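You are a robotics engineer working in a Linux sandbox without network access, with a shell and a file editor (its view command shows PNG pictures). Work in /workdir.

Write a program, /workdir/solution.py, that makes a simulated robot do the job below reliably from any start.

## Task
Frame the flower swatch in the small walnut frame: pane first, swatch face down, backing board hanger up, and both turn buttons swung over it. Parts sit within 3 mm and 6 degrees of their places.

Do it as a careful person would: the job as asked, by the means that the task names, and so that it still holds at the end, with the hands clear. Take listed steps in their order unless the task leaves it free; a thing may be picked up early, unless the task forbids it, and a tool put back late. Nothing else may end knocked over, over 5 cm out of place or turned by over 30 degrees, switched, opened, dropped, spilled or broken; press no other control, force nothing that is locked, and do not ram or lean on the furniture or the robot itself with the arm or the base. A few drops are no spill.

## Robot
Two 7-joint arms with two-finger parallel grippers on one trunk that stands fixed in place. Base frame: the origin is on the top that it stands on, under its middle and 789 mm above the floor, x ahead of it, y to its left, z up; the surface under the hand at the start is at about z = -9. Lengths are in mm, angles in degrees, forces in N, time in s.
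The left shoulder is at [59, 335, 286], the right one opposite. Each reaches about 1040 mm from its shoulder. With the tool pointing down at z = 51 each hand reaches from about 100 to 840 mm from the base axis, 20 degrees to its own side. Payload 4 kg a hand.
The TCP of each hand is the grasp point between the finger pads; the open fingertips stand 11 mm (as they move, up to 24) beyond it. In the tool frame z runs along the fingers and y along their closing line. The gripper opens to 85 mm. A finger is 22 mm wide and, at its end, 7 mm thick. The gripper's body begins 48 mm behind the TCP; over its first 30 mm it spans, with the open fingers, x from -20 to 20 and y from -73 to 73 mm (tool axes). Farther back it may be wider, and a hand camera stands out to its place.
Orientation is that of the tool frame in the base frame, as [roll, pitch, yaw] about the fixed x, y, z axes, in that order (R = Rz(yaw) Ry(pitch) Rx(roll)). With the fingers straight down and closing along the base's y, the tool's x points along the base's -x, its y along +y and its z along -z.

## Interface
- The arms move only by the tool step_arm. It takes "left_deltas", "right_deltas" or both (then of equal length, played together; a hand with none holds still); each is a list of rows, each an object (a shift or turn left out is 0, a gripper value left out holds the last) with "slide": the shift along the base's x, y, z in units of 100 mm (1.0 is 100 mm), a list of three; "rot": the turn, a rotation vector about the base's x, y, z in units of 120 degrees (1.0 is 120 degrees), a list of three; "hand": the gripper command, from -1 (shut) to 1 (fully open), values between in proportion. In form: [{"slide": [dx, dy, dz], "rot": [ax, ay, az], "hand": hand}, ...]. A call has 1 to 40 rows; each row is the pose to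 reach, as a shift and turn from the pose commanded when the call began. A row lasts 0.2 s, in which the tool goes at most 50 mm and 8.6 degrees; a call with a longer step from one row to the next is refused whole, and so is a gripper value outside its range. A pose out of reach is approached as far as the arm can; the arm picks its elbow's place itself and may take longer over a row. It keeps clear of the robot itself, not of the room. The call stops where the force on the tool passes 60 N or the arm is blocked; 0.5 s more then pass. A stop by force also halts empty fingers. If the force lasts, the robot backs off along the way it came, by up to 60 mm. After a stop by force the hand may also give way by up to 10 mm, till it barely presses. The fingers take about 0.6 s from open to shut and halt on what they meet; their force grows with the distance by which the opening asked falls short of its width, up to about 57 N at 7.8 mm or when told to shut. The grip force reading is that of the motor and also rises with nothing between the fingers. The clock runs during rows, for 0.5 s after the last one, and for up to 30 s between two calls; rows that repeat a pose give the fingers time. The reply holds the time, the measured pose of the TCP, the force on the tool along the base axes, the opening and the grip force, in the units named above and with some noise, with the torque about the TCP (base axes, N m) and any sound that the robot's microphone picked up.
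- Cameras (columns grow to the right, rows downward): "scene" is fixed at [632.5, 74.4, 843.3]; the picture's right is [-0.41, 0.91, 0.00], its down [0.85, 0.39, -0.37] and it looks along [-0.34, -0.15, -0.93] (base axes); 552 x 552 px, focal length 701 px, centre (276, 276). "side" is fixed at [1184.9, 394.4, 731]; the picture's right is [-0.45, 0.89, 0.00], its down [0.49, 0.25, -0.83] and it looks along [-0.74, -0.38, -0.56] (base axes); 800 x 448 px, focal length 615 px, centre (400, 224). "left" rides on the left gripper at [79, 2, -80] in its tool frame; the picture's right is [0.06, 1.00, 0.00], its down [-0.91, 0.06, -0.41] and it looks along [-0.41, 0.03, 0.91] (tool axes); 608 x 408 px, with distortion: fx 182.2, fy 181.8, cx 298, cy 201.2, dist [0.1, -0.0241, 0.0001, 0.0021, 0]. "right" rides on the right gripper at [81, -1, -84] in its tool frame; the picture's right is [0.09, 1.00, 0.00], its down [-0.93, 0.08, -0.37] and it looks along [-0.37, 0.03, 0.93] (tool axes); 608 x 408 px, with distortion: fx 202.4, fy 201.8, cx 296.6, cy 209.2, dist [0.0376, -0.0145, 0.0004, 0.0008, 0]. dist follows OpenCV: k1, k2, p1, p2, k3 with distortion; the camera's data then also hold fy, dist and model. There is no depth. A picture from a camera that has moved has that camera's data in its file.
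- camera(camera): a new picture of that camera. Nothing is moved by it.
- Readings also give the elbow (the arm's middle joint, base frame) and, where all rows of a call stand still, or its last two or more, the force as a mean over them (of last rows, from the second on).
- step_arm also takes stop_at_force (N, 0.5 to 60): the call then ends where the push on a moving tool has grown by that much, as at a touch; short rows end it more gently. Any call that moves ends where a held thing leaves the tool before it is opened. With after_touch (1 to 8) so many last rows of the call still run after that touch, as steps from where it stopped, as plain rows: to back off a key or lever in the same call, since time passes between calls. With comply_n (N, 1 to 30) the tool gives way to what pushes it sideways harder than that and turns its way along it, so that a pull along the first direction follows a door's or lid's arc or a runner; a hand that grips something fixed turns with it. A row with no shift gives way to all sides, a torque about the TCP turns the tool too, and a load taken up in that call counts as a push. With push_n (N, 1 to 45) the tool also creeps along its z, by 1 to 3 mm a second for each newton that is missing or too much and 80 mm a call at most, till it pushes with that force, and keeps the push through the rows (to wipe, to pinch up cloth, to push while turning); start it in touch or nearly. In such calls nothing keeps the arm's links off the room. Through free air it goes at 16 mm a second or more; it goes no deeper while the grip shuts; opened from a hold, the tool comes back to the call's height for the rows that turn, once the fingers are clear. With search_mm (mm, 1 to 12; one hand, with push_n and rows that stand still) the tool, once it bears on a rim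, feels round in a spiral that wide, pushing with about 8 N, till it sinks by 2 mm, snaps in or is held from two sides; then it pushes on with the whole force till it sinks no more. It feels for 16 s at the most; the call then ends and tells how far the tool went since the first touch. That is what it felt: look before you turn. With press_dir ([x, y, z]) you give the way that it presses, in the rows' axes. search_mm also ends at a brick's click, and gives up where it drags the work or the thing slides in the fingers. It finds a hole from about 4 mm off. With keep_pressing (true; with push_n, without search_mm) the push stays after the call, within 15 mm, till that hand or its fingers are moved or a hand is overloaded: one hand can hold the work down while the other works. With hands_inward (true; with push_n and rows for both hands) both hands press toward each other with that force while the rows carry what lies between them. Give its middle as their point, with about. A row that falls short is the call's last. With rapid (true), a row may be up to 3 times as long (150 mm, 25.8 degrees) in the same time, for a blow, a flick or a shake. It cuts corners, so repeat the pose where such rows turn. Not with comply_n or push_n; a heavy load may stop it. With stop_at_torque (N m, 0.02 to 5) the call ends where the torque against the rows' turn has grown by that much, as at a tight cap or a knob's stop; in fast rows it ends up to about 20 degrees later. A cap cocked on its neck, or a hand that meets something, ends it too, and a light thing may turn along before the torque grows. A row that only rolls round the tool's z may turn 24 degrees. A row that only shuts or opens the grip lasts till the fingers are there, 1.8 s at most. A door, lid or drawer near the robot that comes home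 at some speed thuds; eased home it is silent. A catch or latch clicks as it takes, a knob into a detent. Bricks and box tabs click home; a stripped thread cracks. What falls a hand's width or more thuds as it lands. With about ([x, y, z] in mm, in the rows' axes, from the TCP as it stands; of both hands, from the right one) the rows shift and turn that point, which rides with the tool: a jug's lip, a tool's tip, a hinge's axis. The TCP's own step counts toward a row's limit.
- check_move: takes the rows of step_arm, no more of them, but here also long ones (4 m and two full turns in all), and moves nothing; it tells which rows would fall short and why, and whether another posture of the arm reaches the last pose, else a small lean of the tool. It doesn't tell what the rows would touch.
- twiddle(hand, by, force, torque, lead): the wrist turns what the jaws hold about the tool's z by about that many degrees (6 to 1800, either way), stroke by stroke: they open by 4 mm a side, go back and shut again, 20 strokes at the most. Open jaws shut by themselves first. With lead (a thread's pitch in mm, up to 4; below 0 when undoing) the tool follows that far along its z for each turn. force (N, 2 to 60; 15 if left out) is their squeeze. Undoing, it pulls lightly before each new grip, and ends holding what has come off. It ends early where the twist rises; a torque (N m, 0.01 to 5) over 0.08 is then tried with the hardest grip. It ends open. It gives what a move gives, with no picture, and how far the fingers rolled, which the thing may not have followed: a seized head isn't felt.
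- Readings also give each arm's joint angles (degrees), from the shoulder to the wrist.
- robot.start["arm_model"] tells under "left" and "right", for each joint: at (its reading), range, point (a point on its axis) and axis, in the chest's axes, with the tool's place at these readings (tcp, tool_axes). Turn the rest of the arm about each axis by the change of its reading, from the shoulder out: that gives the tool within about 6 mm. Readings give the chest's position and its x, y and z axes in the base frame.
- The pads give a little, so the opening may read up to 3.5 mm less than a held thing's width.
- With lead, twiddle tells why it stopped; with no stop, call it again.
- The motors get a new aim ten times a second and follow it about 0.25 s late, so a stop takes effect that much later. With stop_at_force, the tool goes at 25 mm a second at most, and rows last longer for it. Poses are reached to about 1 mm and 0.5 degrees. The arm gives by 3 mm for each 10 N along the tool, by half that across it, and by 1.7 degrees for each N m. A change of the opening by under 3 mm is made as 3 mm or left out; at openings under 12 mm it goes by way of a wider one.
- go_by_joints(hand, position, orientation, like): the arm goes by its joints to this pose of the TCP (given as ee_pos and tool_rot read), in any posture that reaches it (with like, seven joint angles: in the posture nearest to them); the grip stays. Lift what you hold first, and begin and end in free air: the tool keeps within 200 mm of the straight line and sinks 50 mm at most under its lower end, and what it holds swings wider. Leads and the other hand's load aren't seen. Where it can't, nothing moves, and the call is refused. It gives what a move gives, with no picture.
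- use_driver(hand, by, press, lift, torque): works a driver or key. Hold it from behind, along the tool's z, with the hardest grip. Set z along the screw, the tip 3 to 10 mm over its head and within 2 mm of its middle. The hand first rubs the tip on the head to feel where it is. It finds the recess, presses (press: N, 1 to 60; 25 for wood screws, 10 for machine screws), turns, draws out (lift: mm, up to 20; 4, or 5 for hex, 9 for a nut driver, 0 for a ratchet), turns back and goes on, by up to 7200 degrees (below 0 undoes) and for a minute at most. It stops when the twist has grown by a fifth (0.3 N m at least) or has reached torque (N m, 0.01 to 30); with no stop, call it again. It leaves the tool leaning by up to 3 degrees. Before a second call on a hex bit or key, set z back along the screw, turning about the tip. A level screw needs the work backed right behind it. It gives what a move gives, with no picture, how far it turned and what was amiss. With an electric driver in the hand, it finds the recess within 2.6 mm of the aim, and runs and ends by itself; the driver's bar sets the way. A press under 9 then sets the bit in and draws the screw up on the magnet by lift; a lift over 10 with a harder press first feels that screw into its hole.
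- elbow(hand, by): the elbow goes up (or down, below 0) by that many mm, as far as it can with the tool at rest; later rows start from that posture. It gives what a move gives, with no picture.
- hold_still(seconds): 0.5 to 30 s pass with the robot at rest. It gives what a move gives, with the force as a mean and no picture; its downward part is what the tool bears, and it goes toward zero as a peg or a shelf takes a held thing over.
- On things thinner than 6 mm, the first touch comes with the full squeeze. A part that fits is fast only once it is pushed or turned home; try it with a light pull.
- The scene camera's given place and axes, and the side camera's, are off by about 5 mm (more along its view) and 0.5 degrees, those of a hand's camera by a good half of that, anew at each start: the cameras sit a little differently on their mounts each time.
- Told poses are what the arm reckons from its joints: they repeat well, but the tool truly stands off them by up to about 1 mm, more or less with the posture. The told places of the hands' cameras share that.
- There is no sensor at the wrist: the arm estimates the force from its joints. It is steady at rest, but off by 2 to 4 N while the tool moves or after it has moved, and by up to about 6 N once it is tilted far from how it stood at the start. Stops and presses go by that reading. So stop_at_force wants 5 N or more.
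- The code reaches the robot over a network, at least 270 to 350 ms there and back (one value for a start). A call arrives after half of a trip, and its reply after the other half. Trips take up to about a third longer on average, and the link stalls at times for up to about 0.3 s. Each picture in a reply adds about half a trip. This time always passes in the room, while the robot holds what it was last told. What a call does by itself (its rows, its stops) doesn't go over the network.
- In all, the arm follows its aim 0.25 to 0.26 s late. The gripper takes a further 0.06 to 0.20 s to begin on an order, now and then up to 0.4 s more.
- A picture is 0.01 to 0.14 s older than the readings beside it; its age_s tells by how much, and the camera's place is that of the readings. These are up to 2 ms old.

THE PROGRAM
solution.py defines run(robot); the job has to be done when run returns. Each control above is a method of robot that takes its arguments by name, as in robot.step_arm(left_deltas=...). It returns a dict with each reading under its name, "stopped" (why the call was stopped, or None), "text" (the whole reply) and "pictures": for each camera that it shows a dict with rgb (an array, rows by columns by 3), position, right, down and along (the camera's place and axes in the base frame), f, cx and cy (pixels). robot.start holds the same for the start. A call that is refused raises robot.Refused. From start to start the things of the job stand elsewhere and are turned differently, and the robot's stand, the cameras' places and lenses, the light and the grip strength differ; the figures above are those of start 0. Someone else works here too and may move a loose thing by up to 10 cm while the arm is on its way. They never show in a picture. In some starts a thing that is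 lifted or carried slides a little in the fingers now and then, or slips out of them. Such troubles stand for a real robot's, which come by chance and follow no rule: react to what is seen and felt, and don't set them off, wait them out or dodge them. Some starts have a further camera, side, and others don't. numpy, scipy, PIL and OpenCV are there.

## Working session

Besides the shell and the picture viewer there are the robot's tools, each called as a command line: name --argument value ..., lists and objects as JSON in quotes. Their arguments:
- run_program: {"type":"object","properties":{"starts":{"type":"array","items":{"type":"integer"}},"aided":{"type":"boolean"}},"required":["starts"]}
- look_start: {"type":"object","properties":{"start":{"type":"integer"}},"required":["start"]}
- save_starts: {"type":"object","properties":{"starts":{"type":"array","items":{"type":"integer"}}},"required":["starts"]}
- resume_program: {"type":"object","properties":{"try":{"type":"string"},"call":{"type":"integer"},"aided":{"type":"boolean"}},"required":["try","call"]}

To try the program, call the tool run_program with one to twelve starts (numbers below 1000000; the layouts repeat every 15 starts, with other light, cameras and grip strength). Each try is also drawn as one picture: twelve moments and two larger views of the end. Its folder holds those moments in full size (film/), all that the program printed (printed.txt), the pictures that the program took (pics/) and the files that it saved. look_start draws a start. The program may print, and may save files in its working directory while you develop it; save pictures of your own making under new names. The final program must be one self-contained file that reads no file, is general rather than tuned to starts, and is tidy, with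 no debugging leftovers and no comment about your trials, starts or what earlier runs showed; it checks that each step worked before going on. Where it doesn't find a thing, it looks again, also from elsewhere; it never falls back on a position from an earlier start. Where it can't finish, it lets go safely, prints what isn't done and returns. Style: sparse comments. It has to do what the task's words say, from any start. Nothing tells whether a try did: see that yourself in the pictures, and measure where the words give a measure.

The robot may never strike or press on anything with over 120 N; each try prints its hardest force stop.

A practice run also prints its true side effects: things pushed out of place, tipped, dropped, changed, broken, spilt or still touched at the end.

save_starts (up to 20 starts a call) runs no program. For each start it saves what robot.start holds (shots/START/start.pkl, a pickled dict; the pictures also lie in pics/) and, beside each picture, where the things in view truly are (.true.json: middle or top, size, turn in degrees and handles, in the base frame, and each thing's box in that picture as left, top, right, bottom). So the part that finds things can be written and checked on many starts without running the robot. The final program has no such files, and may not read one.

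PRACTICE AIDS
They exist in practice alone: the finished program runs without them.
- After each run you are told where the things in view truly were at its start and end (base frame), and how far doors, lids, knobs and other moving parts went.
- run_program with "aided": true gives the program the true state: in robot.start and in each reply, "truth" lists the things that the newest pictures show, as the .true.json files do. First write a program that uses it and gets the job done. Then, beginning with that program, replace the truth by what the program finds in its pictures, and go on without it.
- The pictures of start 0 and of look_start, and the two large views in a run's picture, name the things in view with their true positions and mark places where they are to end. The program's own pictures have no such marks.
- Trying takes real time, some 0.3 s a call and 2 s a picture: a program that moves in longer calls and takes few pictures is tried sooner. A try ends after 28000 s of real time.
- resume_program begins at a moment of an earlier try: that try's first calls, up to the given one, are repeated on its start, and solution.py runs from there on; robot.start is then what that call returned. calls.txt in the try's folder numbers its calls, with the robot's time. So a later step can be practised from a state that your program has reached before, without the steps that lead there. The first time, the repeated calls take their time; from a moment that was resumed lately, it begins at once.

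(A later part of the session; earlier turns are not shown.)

run_program --starts '[0,1,5,7,9,12,14,76]' --aided true

```text
start 0: the program ran to its end; ended at 189 s after 89 calls; force stops 0; side effects: none; picture: runs/010_start0/film.png
truly, at the start (base frame, mm): small walnut frame middle [413.0, 30.0, -2.0], turned -134.0 degrees; acrylic pane middle [581.0, -33.0, 7.0], turned -33.0 degrees; flower swatch middle [440.0, -157.0, 8.0], turned 131.0 degrees; backing board middle [582.0, -38.0, 15.0], turned 75.0 degrees; left turn button middle [443.0, 75.0, 9.0], turned to 0.0 degrees (shut 90.0, open 0.0); pen pot middle [278.0, -240.0, 40.0], turned 163.0 degrees; small canvas middle [277.0, 166.0, 0.0], turned 48.0 degrees; teal dotted cotton middle [277.0, 167.0, -9.0], its own corners [[287.0, -27.0, -9.0], [469.0, 173.0, -9.0], [269.0, 357.0, -9.0], [87.0, 157.0, -8.0]], 100% lying open; ribbed rest middle [508.0, -98.0, -1.0], turned 41.0 degrees; right turn button middle [384.0, -14.0, 9.0], turned to 0.0 degrees (shut 90.0, open 0.0); sponge middle [188.0, 390.0, 7.0]
truly, at the end (base frame, mm): small walnut frame middle [413.0, 31.0, -2.0], turned -134.0 degrees; acrylic pane middle [413.0, 31.0, -4.0], turned 46.0 degrees; flower swatch middle [440.0, -157.0, 8.0], turned 131.0 degrees; backing board middle [315.0, -99.0, -2.0], turned 30.0 degrees; ribbed rest middle [508.0, -98.0, -1.0], turned 41.0 degrees; right turn button middle [385.0, -12.0, 9.0], turned to 12.2 degrees (shut 90.0, open 0.0); left turn button middle [443.0, 75.0, 9.0], turned to 0.0 degrees (shut 90.0, open 0.0); pen pot middle [278.0, -240.0, 40.0], turned 163.0 degrees; small canvas middle [277.0, 166.0, 0.0], turned 48.0 degrees; teal dotted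 cotton middle [277.0, 167.0, -9.0], its own corners [[287.0, -27.0, -9.0], [469.0, 173.0, -9.0], [269.0, 357.0, -9.0], [87.0, 157.0, -8.0]], 100% lying open
truly, parts that move: left turn button turns from 90 (shut) to 0 (open) degrees: 0 at the start, 0 to 0 on the way, 0 at the end; right turn button turns from 90 (shut) to 0 (open) degrees: 0 at the start, 0 to 12.2 on the way, 12.2 at the end
e
    if step(*details):
       ~~~~^^^^^^^^^^
  File "solution.py", line 1219, in insert
    self.fetch_swatch()
    ~~~~~~~~~~~~~~~~~^^
  File "solution.py", line 1135, in fetch_swatch
    self.scoop_up(arm, scoop)
    ~~~~~~~~~~~~~^^^^^^^^^^^^
  File "solution.py", line 1320, in g
    try: r=f(self,*a,**k)
           ~^^^^^^^^^^^^^
  File "solution.py", line 1069, in scoop_up
    scoop = scoop._replace(edge=apply(change, scoop.edge))
                                ~~~~~^^^^^^^^^^^^^^^^^^^^
  File "solution.py", line 66, in apply
    return np.asarray(points, float) @ T[:3, :3].T + T[:3, 3]
                                       ~^^^^^^^^
TypeError: 'NoneType' object is not subscriptable

start 1: the program ran to its end; ended at 129 s after 65 calls; force stops 0; side effects: none; picture: runs/010_start1/film.png
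truly, at the start (base frame, mm): small walnut frame middle [399.0, -21.0, 1.0], turned -127.0 degrees; acrylic pane middle [553.0, -7.0, 11.0], turned -25.0 degrees; flower swatch middle [456.0, -144.0, 12.0], turned 146.0 degrees; backing board middle [345.0, 71.0, 2.0], turned 46.0 degrees; left turn button middle [423.0, 28.0, 13.0], turned to 0.0 degrees (shut 90.0, open 0.0); ribbed rest middle [502.0, -76.0, 2.0], turned 56.0 degrees; right turn button middle [375.0, -70.0, 13.0], turned to 0.0 degrees (shut 90.0, open 0.0); pen pot middle [285.0, -262.0, 44.0], turned -125.0 degrees; small canvas middle [259.0, 178.0, 3.0], turned 52.0 degrees; teal dotted cotton middle [259.0, 179.0, -5.0], its own corners [[283.0, -14.0, -5.0], [449.0, 199.0, -5.0], [237.0, 368.0, -5.0], [70.0, 155.0, -5.0]], 100% lying open
truly, at the end (base frame, mm): small walnut frame middle [399.0, -21.0, 1.0], turned -127.0 degrees; acrylic pane middle [399.0, -21.0, 0.0], turned 53.0 degrees; flower swatch middle [456.0, -144.0, 12.0], turned 146.0 degrees; backing board middle [345.0, 71.0, 2.0], turned 46.0 degrees; ribbed rest middle [502.0, -76.0, 2.0], turned 56.0 degrees; right turn button middle [375.0, -70.0, 13.0], turned to 0.0 degrees (shut 90.0, open 0.0); left turn button middle [423.0, 28.0, 13.0], turned to 0.0 degrees (shut 90.0, open 0.0); pen pot middle [285.0, -262.0, 44.0], turned -125.0 degrees; small canvas middle [259.0, 178.0, 3.0], turned 52.0 degrees; teal dotted cotton middle [259.0, 179.0, -5.0], its own corners [[283.0, -14.0, -5.0], [449.0, 199.0, -5.0], [237.0, 368.0, -5.0], [70.0, 155.0, -5.0]], 100% lying open
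truly, parts that move: left turn button turns from 90 (shut) to 0 (open) degrees: 0 at the start, 0 to 0 on the way, 0 at the end; right turn button turns from 90 (shut) to 0 (open) degrees: 0 at the start, 0 to 0 on the way, 0 at the end
e
    if step(*details):
       ~~~~^^^^^^^^^^
  File "solution.py", line 1219, in insert
    self.fetch_swatch()
    ~~~~~~~~~~~~~~~~~^^
  File "solution.py", line 1135, in fetch_swatch
    self.scoop_up(arm, scoop)
    ~~~~~~~~~~~~~^^^^^^^^^^^^
  File "solution.py", line 1320, in g
    try: r=f(self,*a,**k)
           ~^^^^^^^^^^^^^
  File "solution.py", line 1069, in scoop_up
    scoop = scoop._replace(edge=apply(change, scoop.edge))
                                ~~~~~^^^^^^^^^^^^^^^^^^^^
  File "solution.py", line 66, in apply
    return np.asarray(points, float) @ T[:3, :3].T + T[:3, 3]
                                       ~^^^^^^^^
TypeError: 'NoneType' object is not subscriptable

start 5: the program ran to its end; ended at 192 s after 92 calls; force stops 0; side effects: none; picture: runs/010_start5/film.png
truly, at the start (base frame, mm): small walnut frame middle [359.0, -95.0, 6.0], turned 39.0 degrees; acrylic pane middle [496.0, -143.0, 15.0], turned 132.0 degrees; flower swatch middle [346.0, -237.0, 15.0], turned 122.0 degrees; backing board middle [420.0, -222.0, 22.0], turned -150.0 degrees; right turn button middle [394.0, -52.0, 18.0], turned to 0.0 degrees (shut 90.0, open 0.0); pen pot middle [248.0, -332.0, 48.0], turned 59.0 degrees; ribbed rest middle [424.0, -189.0, 6.0], turned 32.0 degrees; left turn button middle [323.0, -137.0, 18.0], turned to 0.0 degrees (shut 90.0, open 0.0); small canvas middle [255.0, 106.0, 8.0], turned 37.0 degrees; teal dotted cotton middle [255.0, 107.0, -1.0], its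 own corners [[228.0, -85.0, -1.0], [444.0, 77.0, -1.0], [282.0, 295.0, -1.0], [66.0, 133.0, 0.0]], 100% lying open
truly, at the end (base frame, mm): small walnut frame middle [358.0, -95.0, 6.0], turned 39.0 degrees; acrylic pane middle [359.0, -96.0, 4.0], turned -141.0 degrees; flower swatch middle [346.0, -237.0, 15.0], turned 122.0 degrees; backing board middle [217.0, -179.0, 6.0], turned -151.0 degrees; ribbed rest middle [424.0, -189.0, 6.0], turned 32.0 degrees; left turn button middle [323.0, -137.0, 18.0], turned to 0.0 degrees (shut 90.0, open 0.0); right turn button middle [394.0, -53.0, 18.0], turned to 0.0 degrees (shut 90.0, open 0.0); pen pot middle [248.0, -332.0, 48.0], turned 59.0 degrees; small canvas middle [255.0, 106.0, 8.0], turned 37.0 degrees; teal dotted cotton middle [255.0, 107.0, -1.0], its own corners [[228.0, -85.0, -1.0], [444.0, 77.0, -1.0], [282.0, 295.0, -1.0], [66.0, 133.0, 0.0]], 100% lying open; sponge middle [179.0, 376.0, 15.0]
truly, parts that move: right turn button turns from 90 (shut) to 0 (open) degrees: 0 at the start, 0 to 0 on the way, 0 at the end; left turn button turns from 90 (shut) to 0 (open) degrees: 0 at the start, 0 to 0 on the way, 0 at the end
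e
    if step(*details):
       ~~~~^^^^^^^^^^
  File "solution.py", line 1219, in insert
    self.fetch_swatch()
    ~~~~~~~~~~~~~~~~~^^
  File "solution.py", line 1135, in fetch_swatch
    self.scoop_up(arm, scoop)
    ~~~~~~~~~~~~~^^^^^^^^^^^^
  File "solution.py", line 1320, in g
    try: r=f(self,*a,**k)
           ~^^^^^^^^^^^^^
  File "solution.py", line 1069, in scoop_up
    scoop = scoop._replace(edge=apply(change, scoop.edge))
                                ~~~~~^^^^^^^^^^^^^^^^^^^^
  File "solution.py", line 66, in apply
    return np.asarray(points, float) @ T[:3, :3].T + T[:3, 3]
                                       ~^^^^^^^^
TypeError: 'NoneType' object is not subscriptable

start 7: the program ran to its end; ended at 260 s after 126 calls; force stops 0; side effects: none; picture: runs/010_start7/film.png
truly, at the start (base frame, mm): small walnut frame middle [424.0, 17.0, 3.0], turned -105.0 degrees; acrylic pane middle [603.0, 111.0, 12.0], turned -28.0 degrees; flower swatch middle [525.0, -36.0, 13.0], turned 153.0 degrees; backing board middle [554.0, 124.0, 18.0], turned 139.0 degrees; right turn button middle [420.0, -36.0, 14.0], turned to 0.0 degrees (shut 90.0, open 0.0); left turn button middle [428.0, 69.0, 14.0], turned to 0.0 degrees (shut 90.0, open 0.0); ribbed rest middle [562.0, 37.0, 4.0], turned 63.0 degrees; small canvas middle [251.0, 196.0, 5.0], turned 61.0 degrees; teal dotted cotton middle [251.0, 197.0, -3.0], its own corners [[304.0, 10.0, -3.0], [436.0, 245.0, -3.0], [201.0, 380.0, -3.0], [68.0, 144.0, -3.0]], 100% lying open
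truly, at the end (base frame, mm): small walnut frame middle [424.0, 17.0, 3.0], turned -105.0 degrees; acrylic pane middle [423.0, 16.0, 1.0], turned -105.0 degrees; flower swatch middle [525.0, -36.0, 13.0], turned 153.0 degrees; backing board middle [371.0, -114.0, 3.0], turned 138.0 degrees; ribbed rest middle [562.0, 37.0, 4.0], turned 63.0 degrees; right turn button middle [420.0, -36.0, 14.0], turned to 0.0 degrees (shut 90.0, open 0.0); left turn button middle [428.0, 69.0, 14.0], turned to 0.0 degrees (shut 90.0, open 0.0); small canvas middle [251.0, 196.0, 5.0], turned 61.0 degrees; teal dotted cotton middle [251.0, 197.0, -3.0], its own corners [[304.0, 10.0, -3.0], [436.0, 245.0, -3.0], [201.0, 380.0, -3.0], [68.0, 144.0, -3.0]], 100% lying open
truly, parts that move: right turn button turns from 90 (shut) to 0 (open) degrees: 0 at the start, 0 to 0 on the way, 0 at the end; left turn button turns from 90 (shut) to 0 (open) degrees: 0 at the start, 0 to 0 on the way, 0 at the end
Trying again: the pane was not found
e
    if step(*details):
       ~~~~^^^^^^^^^^
  File "solution.py", line 1219, in insert
    self.fetch_swatch()
    ~~~~~~~~~~~~~~~~~^^
  File "solution.py", line 1135, in fetch_swatch
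    self.scoop_up(arm, scoop)
    ~~~~~~~~~~~~~^^^^^^^^^^^^
  File "solution.py", line 1320, in g
    try: r=f(self,*a,**k)
           ~^^^^^^^^^^^^^
  File "solution.py", line 1069, in scoop_up
    scoop = scoop._replace(edge=apply(change, scoop.edge))
                                ~~~~~^^^^^^^^^^^^^^^^^^^^
  File "solution.py", line 66, in apply
    return np.asarray(points, float) @ T[:3, :3].T + T[:3, 3]
                                       ~^^^^^^^^
TypeError: 'NoneType' object is not subscriptable

start 9: the program ran to its end; ended at 489 s after 263 calls; force stops 0; side effects: none; picture: runs/010_start9/film.png
truly, at the start (base frame, mm): small walnut frame middle [250.0, -216.0, 1.0], turned 10.0 degrees; acrylic pane middle [459.0, -295.0, 12.0], turned -67.0 degrees; flower swatch middle [284.0, -325.0, 12.0], turned 100.0 degrees; backing board middle [199.0, -377.0, 1.0], turned -96.0 degrees; glue bottle middle [439.0, -120.0, 82.0], turned 114.0 degrees; right turn button middle [302.0, -196.0, 13.0], turned to 0.0 degrees (shut 90.0, open 0.0); small canvas middle [277.0, 17.0, 3.0], turned 14.0 degrees; ribbed rest middle [373.0, -309.0, 2.0], turned 10.0 degrees; teal dotted cotton middle [277.0, 17.0, -6.0], its own corners [[177.0, -149.0, -6.0], [440.0, -84.0, -6.0], [376.0, 180.0, -6.0], [114.0, 114.0, -5.0]], 100% lying open; left turn button middle [198.0, -235.0, 13.0], turned to 0.0 degrees (shut 90.0, open 0.0)
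truly, at the end (base frame, mm): small walnut frame middle [251.0, -216.0, 1.0], turned 10.0 degrees; acrylic pane middle [252.0, -216.0, 5.0], turned 10.0 degrees; flower swatch middle [284.0, -325.0, 12.0], turned 100.0 degrees; backing board middle [199.0, -377.0, 1.0], turned -96.0 degrees; left turn button middle [204.0, -233.0, 13.0], turned to 30.8 degrees (shut 90.0, open 0.0); right turn button middle [303.0, -196.0, 13.0], turned to 0.0 degrees (shut 90.0, open 0.0); ribbed rest middle [373.0, -310.0, 2.0], turned 10.0 degrees; glue bottle middle [439.0, -120.0, 82.0], turned 114.0 degrees; small canvas middle [277.0, 17.0, 3.0], turned 14.0 degrees; teal dotted cotton middle [277.0, 17.0, -6.0], its own corners [[177.0, -149.0, -6.0], [440.0, -84.0, -6.0], [376.0, 180.0, -6.0], [114.0, 114.0, -5.0]], 100% lying open
truly, parts that move: right turn button turns from 90 (shut) to 0 (open) degrees: 0 at the start, 0 to 0 on the way, 0 at the end; left turn button turns from 90 (shut) to 0 (open) degrees: 0 at the start, 0 to 49 on the way, 30.8 at the end
Not done: seating the pane, seating the swatch, seating the board, swinging button 1, swinging button 2

start 12: the program ran to its end; ended at 477 s after 268 calls; force stops 0; side effects: none; picture: runs/010_start12/film.png
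truly, at the start (base frame, mm): small walnut frame middle [357.0, -200.0, -3.0], turned 12.0 degrees; acrylic pane middle [420.0, -307.0, 8.0], turned -88.0 degrees; flower swatch middle [231.0, -334.0, 9.0], turned 98.0 degrees; backing board middle [294.0, -170.0, 11.0], turned 93.0 degrees; small canvas middle [260.0, 18.0, -1.0], turned 14.0 degrees; teal dotted cotton middle [260.0, 19.0, -10.0], its own corners [[158.0, -146.0, -10.0], [421.0, -84.0, -10.0], [361.0, 180.0, -10.0], [97.0, 118.0, -9.0]], 100% lying open; right turn button middle [407.0, -180.0, 8.0], turned to 0.0 degrees (shut 90.0, open 0.0); left turn button middle [307.0, -221.0, 8.0], turned to 0.0 degrees (shut 90.0, open 0.0); ribbed rest middle [325.0, -322.0, -1.0], turned 8.0 degrees; sponge middle [298.0, 302.0, 6.0]
truly, at the end (base frame, mm): small walnut frame middle [357.0, -201.0, -3.0], turned 11.0 degrees; acrylic pane middle [356.0, -201.0, 1.0], turned 13.0 degrees; flower swatch middle [231.0, -334.0, 9.0], turned 98.0 degrees; backing board middle [156.0, -221.0, -3.0], turned 93.0 degrees; left turn button middle [311.0, -219.0, 8.0], turned to 29.2 degrees (shut 90.0, open 0.0); right turn button middle [407.0, -180.0, 8.0], turned to 0.0 degrees (shut 90.0, open 0.0); ribbed rest middle [325.0, -322.0, -1.0], turned 8.0 degrees; small canvas middle [260.0, 18.0, -1.0], turned 14.0 degrees; teal dotted cotton middle [260.0, 19.0, -10.0], its own corners [[158.0, -146.0, -10.0], [421.0, -84.0, -10.0], [361.0, 180.0, -10.0], [97.0, 118.0, -9.0]], 100% lying open
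truly, parts that move: right turn button turns from 90 (shut) to 0 (open) degrees: 0 at the start, 0 to 0 on the way, 0 at the end; left turn button turns from 90 (shut) to 0 (open) degrees: 0 at the start, 0 to 32.7 on the way, 29.2 at the end
Not done: seating the pane, seating the swatch, seating the board, swinging button 1, swinging button 2

start 14: the program ran to its end; ended at 26 s after 12 calls; force stops 2, the hardest at 60 N; side effects: none; picture: runs/010_start14/film.png
truly, at the start (base frame, mm): small walnut frame middle [204.0, -288.0, 0.0], turned -18.0 degrees; acrylic pane middle [362.0, -455.0, 9.0], turned 104.0 degrees; flower swatch middle [172.0, -457.0, 10.0], turned 92.0 degrees; backing board middle [234.0, -207.0, 14.0], turned 27.0 degrees; glue bottle middle [406.0, -299.0, 80.0], turned 126.0 degrees; pen pot middle [431.0, -66.0, 42.0], turned 136.0 degrees; ribbed rest middle [266.0, -453.0, 1.0], turned 2.0 degrees; teal dotted cotton middle [294.0, -104.0, -7.0], its own corners [[155.0, -241.0, -7.0], [426.0, -242.0, -7.0], [429.0, 29.0, -7.0], [159.0, 31.0, -7.0]], 100% lying open; small canvas middle [250.0, -67.0, 1.0], turned -1.0 degrees; sponge middle [404.0, 142.0, 9.0]; right turn button middle [255.0, -294.0, 10.0], turned to 0.0 degrees (shut 90.0, open 0.0); left turn button middle [154.0, -282.0, 10.0], turned to 0.0 degrees (shut 90.0, open 0.0)
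truly, at the end (base frame, mm): small walnut frame middle [204.0, -288.0, 0.0], turned -18.0 degrees; acrylic pane middle [362.0, -455.0, 9.0], turned 104.0 degrees; flower swatch middle [172.0, -457.0, 10.0], turned 92.0 degrees; backing board middle [234.0, -207.0, 14.0], turned 27.0 degrees; glue bottle middle [406.0, -299.0, 80.0], turned 126.0 degrees; ribbed rest middle [266.0, -453.0, 1.0], turned 2.0 degrees; right turn button middle [255.0, -294.0, 10.0], turned to 0.0 degrees (shut 90.0, open 0.0); left turn button middle [154.0, -282.0, 10.0], turned to 0.0 degrees (shut 90.0, open 0.0)
truly, parts that move: right turn button turns from 90 (shut) to 0 (open) degrees: 0 at the start, 0 to 0 on the way, 0 at the end; left turn button turns from 90 (shut) to 0 (open) degrees: 0 at the start, 0 to 0 on the way, 0 at the end
Trying again: stopped in row 24 (left hand): the arm was blocked (hand on something outside); the commanded po
Trying again: stopped in row 6 (left hand): the force on the tool passed its limit at 60 N (the readings are f
Trying again: stopped in row 6 (left hand): the arm was blocked (forearm on something outside); the commanded 
Trying again: stopped in row 5 (left hand): the force on the tool passed its limit at 60 N (the readings are f
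Trying again: stopped in row 6 (left hand): the arm was blocked (forearm on something outside); the commanded 
Trying again: stopped in row 5 (left hand): the arm was blocked (forearm on something outside); the commanded 
Trying again: stopped in row 5 (left hand): the arm was blocked (forearm on something outside); the commanded 
Trying again: stopped in row 6 (left hand): the arm was blocked (forearm on something outside); the commanded 
Trying again: stopped in row 6 (left hand): the arm was blocked (hand on something outside); the commanded pos
Trying again: stopped in row 6 (left hand): the arm was blocked (hand on something outside); the commanded pos
Trying again: stopped in row 5 (left hand): the arm was blocked (forearm on something outside); the commanded 
Trying again: stopped in row 5 (left hand): the arm was blocked; the commanded pose is now the measured one
Not done: finding the frame, seating the pane, seating the swatch, seating the board, swinging button 1, swing

start 76: the program ran to its end; ended at 130 s after 65 calls; force stops 0; side effects: none; picture: runs/010_start76/film.png
truly, at the start (base frame, mm): small walnut frame middle [399.0, -21.0, 1.0], turned -127.0 degrees; acrylic pane middle [553.0, -7.0, 11.0], turned -25.0 degrees; flower swatch middle [456.0, -144.0, 12.0], turned 146.0 degrees; backing board middle [346.0, 70.0, 2.0], turned 46.0 degrees; left turn button middle [423.0, 28.0, 13.0], turned to 0.0 degrees (shut 90.0, open 0.0); pen pot middle [285.0, -262.0, 44.0], turned -125.0 degrees; small canvas middle [259.0, 178.0, 3.0], turned 52.0 degrees; teal dotted cotton middle [259.0, 179.0, -5.0], its own corners [[283.0, -14.0, -5.0], [449.0, 199.0, -5.0], [237.0, 368.0, -5.0], [70.0, 155.0, -5.0]],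 100% lying open; ribbed rest middle [502.0, -76.0, 2.0], turned 56.0 degrees; right turn button middle [375.0, -70.0, 13.0], turned to 0.0 degrees (shut 90.0, open 0.0)
truly, at the end (base frame, mm): small walnut frame middle [399.0, -21.0, 1.0], turned -127.0 degrees; acrylic pane middle [399.0, -21.0, 0.0], turned 53.0 degrees; flower swatch middle [456.0, -144.0, 12.0], turned 146.0 degrees; backing board middle [346.0, 70.0, 2.0], turned 46.0 degrees; ribbed rest middle [502.0, -76.0, 2.0], turned 56.0 degrees; right turn button middle [375.0, -70.0, 13.0], turned to 0.0 degrees (shut 90.0, open 0.0); left turn button middle [423.0, 28.0, 13.0], turned to 0.0 degrees (shut 90.0, open 0.0); pen pot middle [285.0, -262.0, 44.0], turned -125.0 degrees; small canvas middle [259.0, 178.0, 3.0], turned 52.0 degrees; teal dotted cotton middle [259.0, 179.0, -5.0], its own corners [[283.0, -14.0, -5.0], [449.0, 199.0, -5.0], [237.0, 368.0, -5.0], [70.0, 155.0, -5.0]], 100% lying open
truly, parts that move: left turn button turns from 90 (shut) to 0 (open) degrees: 0 at the start, 0 to 0 on the way, 0 at the end; right turn button turns from 90 (shut) to 0 (open) degrees: 0 at the start, 0 to 0 on the way, 0 at the end
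e
    if step(*details):
       ~~~~^^^^^^^^^^
  File "solution.py", line 1219, in insert
    self.fetch_swatch()
    ~~~~~~~~~~~~~~~~~^^
  File "solution.py", line 1135, in fetch_swatch
    self.scoop_up(arm, scoop)
    ~~~~~~~~~~~~~^^^^^^^^^^^^
  File "solution.py", line 1320, in g
    try: r=f(self,*a,**k)
           ~^^^^^^^^^^^^^
  File "solution.py", line 1069, in scoop_up
    scoop = scoop._replace(edge=apply(change, scoop.edge))
                                ~~~~~^^^^^^^^^^^^^^^^^^^^
  File "solution.py", line 66, in apply
    return np.asarray(points, float) @ T[:3, :3].T + T[:3, 3]
                                       ~^^^^^^^^
TypeError: 'NoneType' object is not subscriptable
```

```bash
cd /workdir/dev && wc -l *.py && cat a_geom.py b_arm.py
```

```text
   98 a_geom.py
  147 b_arm.py
   41 base0.py
  357 c_vision.py
  220 d_bench.py
   12 data.py
  461 e_job.py
    8 ed.py
   33 lib.py
   11 mont.py
   11 util.py
   48 x_bot.py
   37 x_e1.py
  201 x_job.py
   49 x_mech.py
   66 y_spy.py
 1800 total
"""Frames the flower swatch: pane, swatch face down, backing board, then both turn buttons."""
import collections
import contextlib
import itertools

import cv2
import numpy as np
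from scipy import ndimage
from scipy.spatial import ConvexHull, cKDTree
from scipy.spatial.transform import Rotation

X, Y, Z = np.eye(3)


# ---------------------------------------------------------------- geometry

def norm(v):
    return np.linalg.norm(v, axis=-1)


def unit(v):
    return v / np.maximum(norm(v), 1e-9)[..., None]


def wrap(angle, period=360):
    return (angle + period / 2) % period - period / 2


def bearing(v):
    return np.degrees(np.arctan2(v[1], v[0]))


def angle_between(a, b):
    return np.degrees(np.arccos(np.clip(unit(a) @ unit(b), -1, 1)))


def shift(v):
    T = np.eye(4)
    T[:3, 3] = v
    return T


def turn(v):
    T = np.eye(4)
    T[:3, :3] = cv2.Rodrigues(np.radians(np.asarray(v, float)))[0]
    return T


def turn_about(point, v):
    return shift(point) @ turn(v) @ shift(-np.asarray(point))


def rotvec(R):
    return Rotation.from_matrix(R[:3, :3]).as_rotvec(degrees=True)


def inv(T):
    return np.linalg.inv(T)


def pos(T):
    return T[:3, 3]


def apply(T, points):
    return np.asarray(points, float) @ T[:3, :3].T + T[:3, 3]


def flat_pose(centre, yaw):
    return shift(centre) @ turn(Z * yaw)


def yaw_of(T):
    return bearing(T[:3, 0])


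def tilt_of(T):
    return angle_between(T[:3, 2], Z)


def gap(a, b):
    """Distance and angle between two poses."""
    return norm(pos(a) - pos(b)), norm(rotvec(a[:3, :3] @ b[:3, :3].T))


DOWN = turn(X * 180)
HALF_TURN = turn(Z * 180)


def tool_pose(point, heading, swing=(0, 0, 0)):
    """A tool that points down with its camera toward heading, then swung aside."""
    return shift(point) @ turn(swing) @ turn(Z * heading) @ DOWN


def split_pose(T):
    swing = unit(np.cross(-Z, T[:3, 2])) * angle_between(-Z, T[:3, 2])
    return pos(T), yaw_of(turn(-swing) @ T), swing



# ---------------------------------------------------------------- arms

FULL_OPENING = 85
EYE = np.array([80, 0, -82])
UPPER_ARM, FOREARM, WRIST = 420, 314, 309
# Balls (x, y, z, radius) in the tool frame that cover the hand, its camera and the wrist.
HAND_BALLS = np.array([
    [0, 30, -10, 26], [0, -30, -10, 26], [0, 40, -62, 36], [0, -40, -62, 36], [0, 0, -110, 48],
    [80, 0, -92, 34], [-55, 0, -118, 32], [0, 0, -170, 48], [55, 0, -170, 42], [0, 0, -240, 48],
    [0, 0, -WRIST, 58]])


class Trouble(Exception):
    """A step did not go as planned."""


def tip_reach(opening):
    """How far the fingertips stand beyond the TCP."""
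    return 10.5 + (np.sqrt(57.15 ** 2 - (opening / 2 - 5) ** 2) - 43.1) * 0.942


def eased(count):
    steps = np.minimum(np.minimum(np.arange(1, count + 3), np.arange(count + 2, 0, -1)), 3)
    return np.cumsum(steps) / steps.sum()


class Arm:
    def __init__(self, robot, name):
        self.robot, self.name = robot, name
        self.outward = 1 if name == "left" else -1
        self.shoulder = np.add(robot.start["arm_model"][name]["point"][1], robot.start["chest position"])
        self.read(robot.start)
        self.aim = self.pose

    def read(self, reply):
        def get(key):
            return reply[f"{self.name}_{key}"]

        self.pose = shift(get("ee_pos"))
        self.pose[:3, :3] = Rotation.from_euler("xyz", get("tool_rot"), degrees=True).as_matrix()
        self.opening, self.squeeze = get("opening"), get("grasp_force")
        self.force, self.joints = np.array(get("force")), get("joint angles")

    def wrist(self, T):
        return apply(T, -Z * WRIST) - self.shoulder

    def strain(self, T):
        """How awkward a tool pose is with the elbow up: 0 is easy, over 50 is hopeless."""
        wrist = self.wrist(T)
        span = norm(wrist)
        if not 246 < span < 728:
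            return 100
        dip = np.arccos((FOREARM ** 2 + span ** 2 - UPPER_ARM ** 2) / (2 * FOREARM * span))
        forearm = apply(turn(unit(np.cross(Z, wrist)) * np.degrees(dip)), wrist)
        bend = angle_between(forearm, T[:3, 2])
        roll = angle_between(np.cross(T[:3, 2], forearm), T[:3, 1])
        excess = [(300 - span) / 25, (span - 670) / 25, (20 - bend) / 12, (bend - 95) / 10,
                  (roll - 115) / 25, (150 - norm(wrist[:2])) / 30, -wrist[0] / 50]
        return np.sum(np.maximum(excess, 0) ** 2)

    def line(self, a, b, step=35, step_turn=7.5):
        """Poses from a to b. Long ways curve round the shoulder; the roll keeps the last joint off its end."""
        (p, heading, swing), (q, last_heading, last_swing) = split_pose(a), split_pose(b)
        start, end = bearing(self.wrist(a)), bearing(self.wrist(b))
        wound = -self.outward * self.joints[6] if gap(a, self.aim)[1] < 1 else 0
        roll = wrap(last_heading - end) + end - wrap(heading - start - wound) - start - wound
        if gap(a, b)[1] < 15:
            roll = wrap(roll)
        out, back = (complex(*(point - self.shoulder)[:2]) for point in (p, q))
        sweep = np.log(back / out)
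        far = abs(back - out) > 80

        def point(t):
            around = out * np.exp(sweep * t) - out - (back - out) * t
            return p + (q - p) * t + far * np.array([around.real, around.imag, 0])

        length = np.hypot(abs(sweep) * max(abs(out), abs(back)), (q - p)[2]) if far else norm(q - p)
        count = max(length / step, (abs(roll) + norm(last_swing - swing)) / step_turn)
        return [tool_pose(point(t), heading + roll * t, swing + (last_swing - swing) * t)
                for t in (eased(int(np.ceil(count))) if count > 0.5 else [1])]

    def rows(self, poses, openings=None):
        rows, before = [], np.zeros(3)
        for k, T in enumerate(poses):
            v = rotvec(T[:3, :3] @ self.aim[:3, :3].T)
            before = min(v, v - unit(v) * 360, key=lambda w: norm(w - before))
            rows.append({"slide": ((pos(T) - pos(self.aim)) / 100).tolist(), "rot": (before / 120).tolist()})
            if openings:
                rows[-1]["hand"] = float(np.clip(2 * openings[k] / FULL_OPENING - 1, -1, 1))
        return {f"{self.name}_deltas": rows}

    def can_follow(self, poses):
        try:
            return "every row is in reach" in self.robot.check_move(**self.rows(poses))["text"]
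        except self.robot.Refused:
            return False

    def send(self, poses, openings=None, **options):
        try:
            reply = self.robot.step_arm(**self.rows(poses, openings), **options)
        except self.robot.Refused as refusal:
            raise Trouble(f"a move was refused: {refusal}") from None
        self.read(reply)
        self.aim = poses[-1]
        if reply["stopped"] or "out of reach" in reply["text"]:
            self.aim = self.pose
            return reply["stopped"] or "a pose was out of reach"
        return None

    def follow(self, poses, openings=None, free=True):
        """Plays the poses. In free air the readings also correct the reckoned aim."""
        poses, openings = poses + poses[-1:], openings and openings + openings[-1:]
        for k in range(0, len(poses), 40):
            stop = self.send(poses[k:k + 40], openings and openings[k:k + 40])
            if stop:
                raise Trouble(stop)
        if free:
            off, twist = gap(self.pose, self.aim)
            share = 1 if off > 1.2 or twist > 0.7 else 0.3
            twist = rotvec(self.pose[:3, :3] @ self.aim[:3, :3].T)
            self.aim = (shift((pos(self.pose) - pos(self.aim)) * share)
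                        @ turn_about(pos(self.aim), twist * share) @ self.aim)

    def move(self, T, step=35, free=True):
        self.follow(self.line(self.aim, T, step), free=free)

    def settle(self, T, within=0.35):
        """Moves till the readings agree with T."""
        for _ in range(5):
            self.move(T @ inv(self.pose) @ self.aim, 8, free=False)
            off, twist = gap(self.pose, T)
            if off < within and twist < 0.5:
                break

    def grip(self, *openings):
        self.follow([self.aim] * len(openings), list(openings), free=False)

    def touch(self, T, force=6):
        """Creeps toward T and tells whether the tool met something on the way."""
        start, way = self.aim, pos(T) - pos(self.aim)
        count = int(np.clip(norm(way) / 1.5, 1, 40))
        stop = self.send([shift(way * (k + 1) / count) @ start for k in range(count)], stop_at_force=force)
        if stop:
            self.aim = shift(unit(way) * ((pos(self.pose) - pos(start)) @ unit(way))) @ start
        return bool(stop)
```

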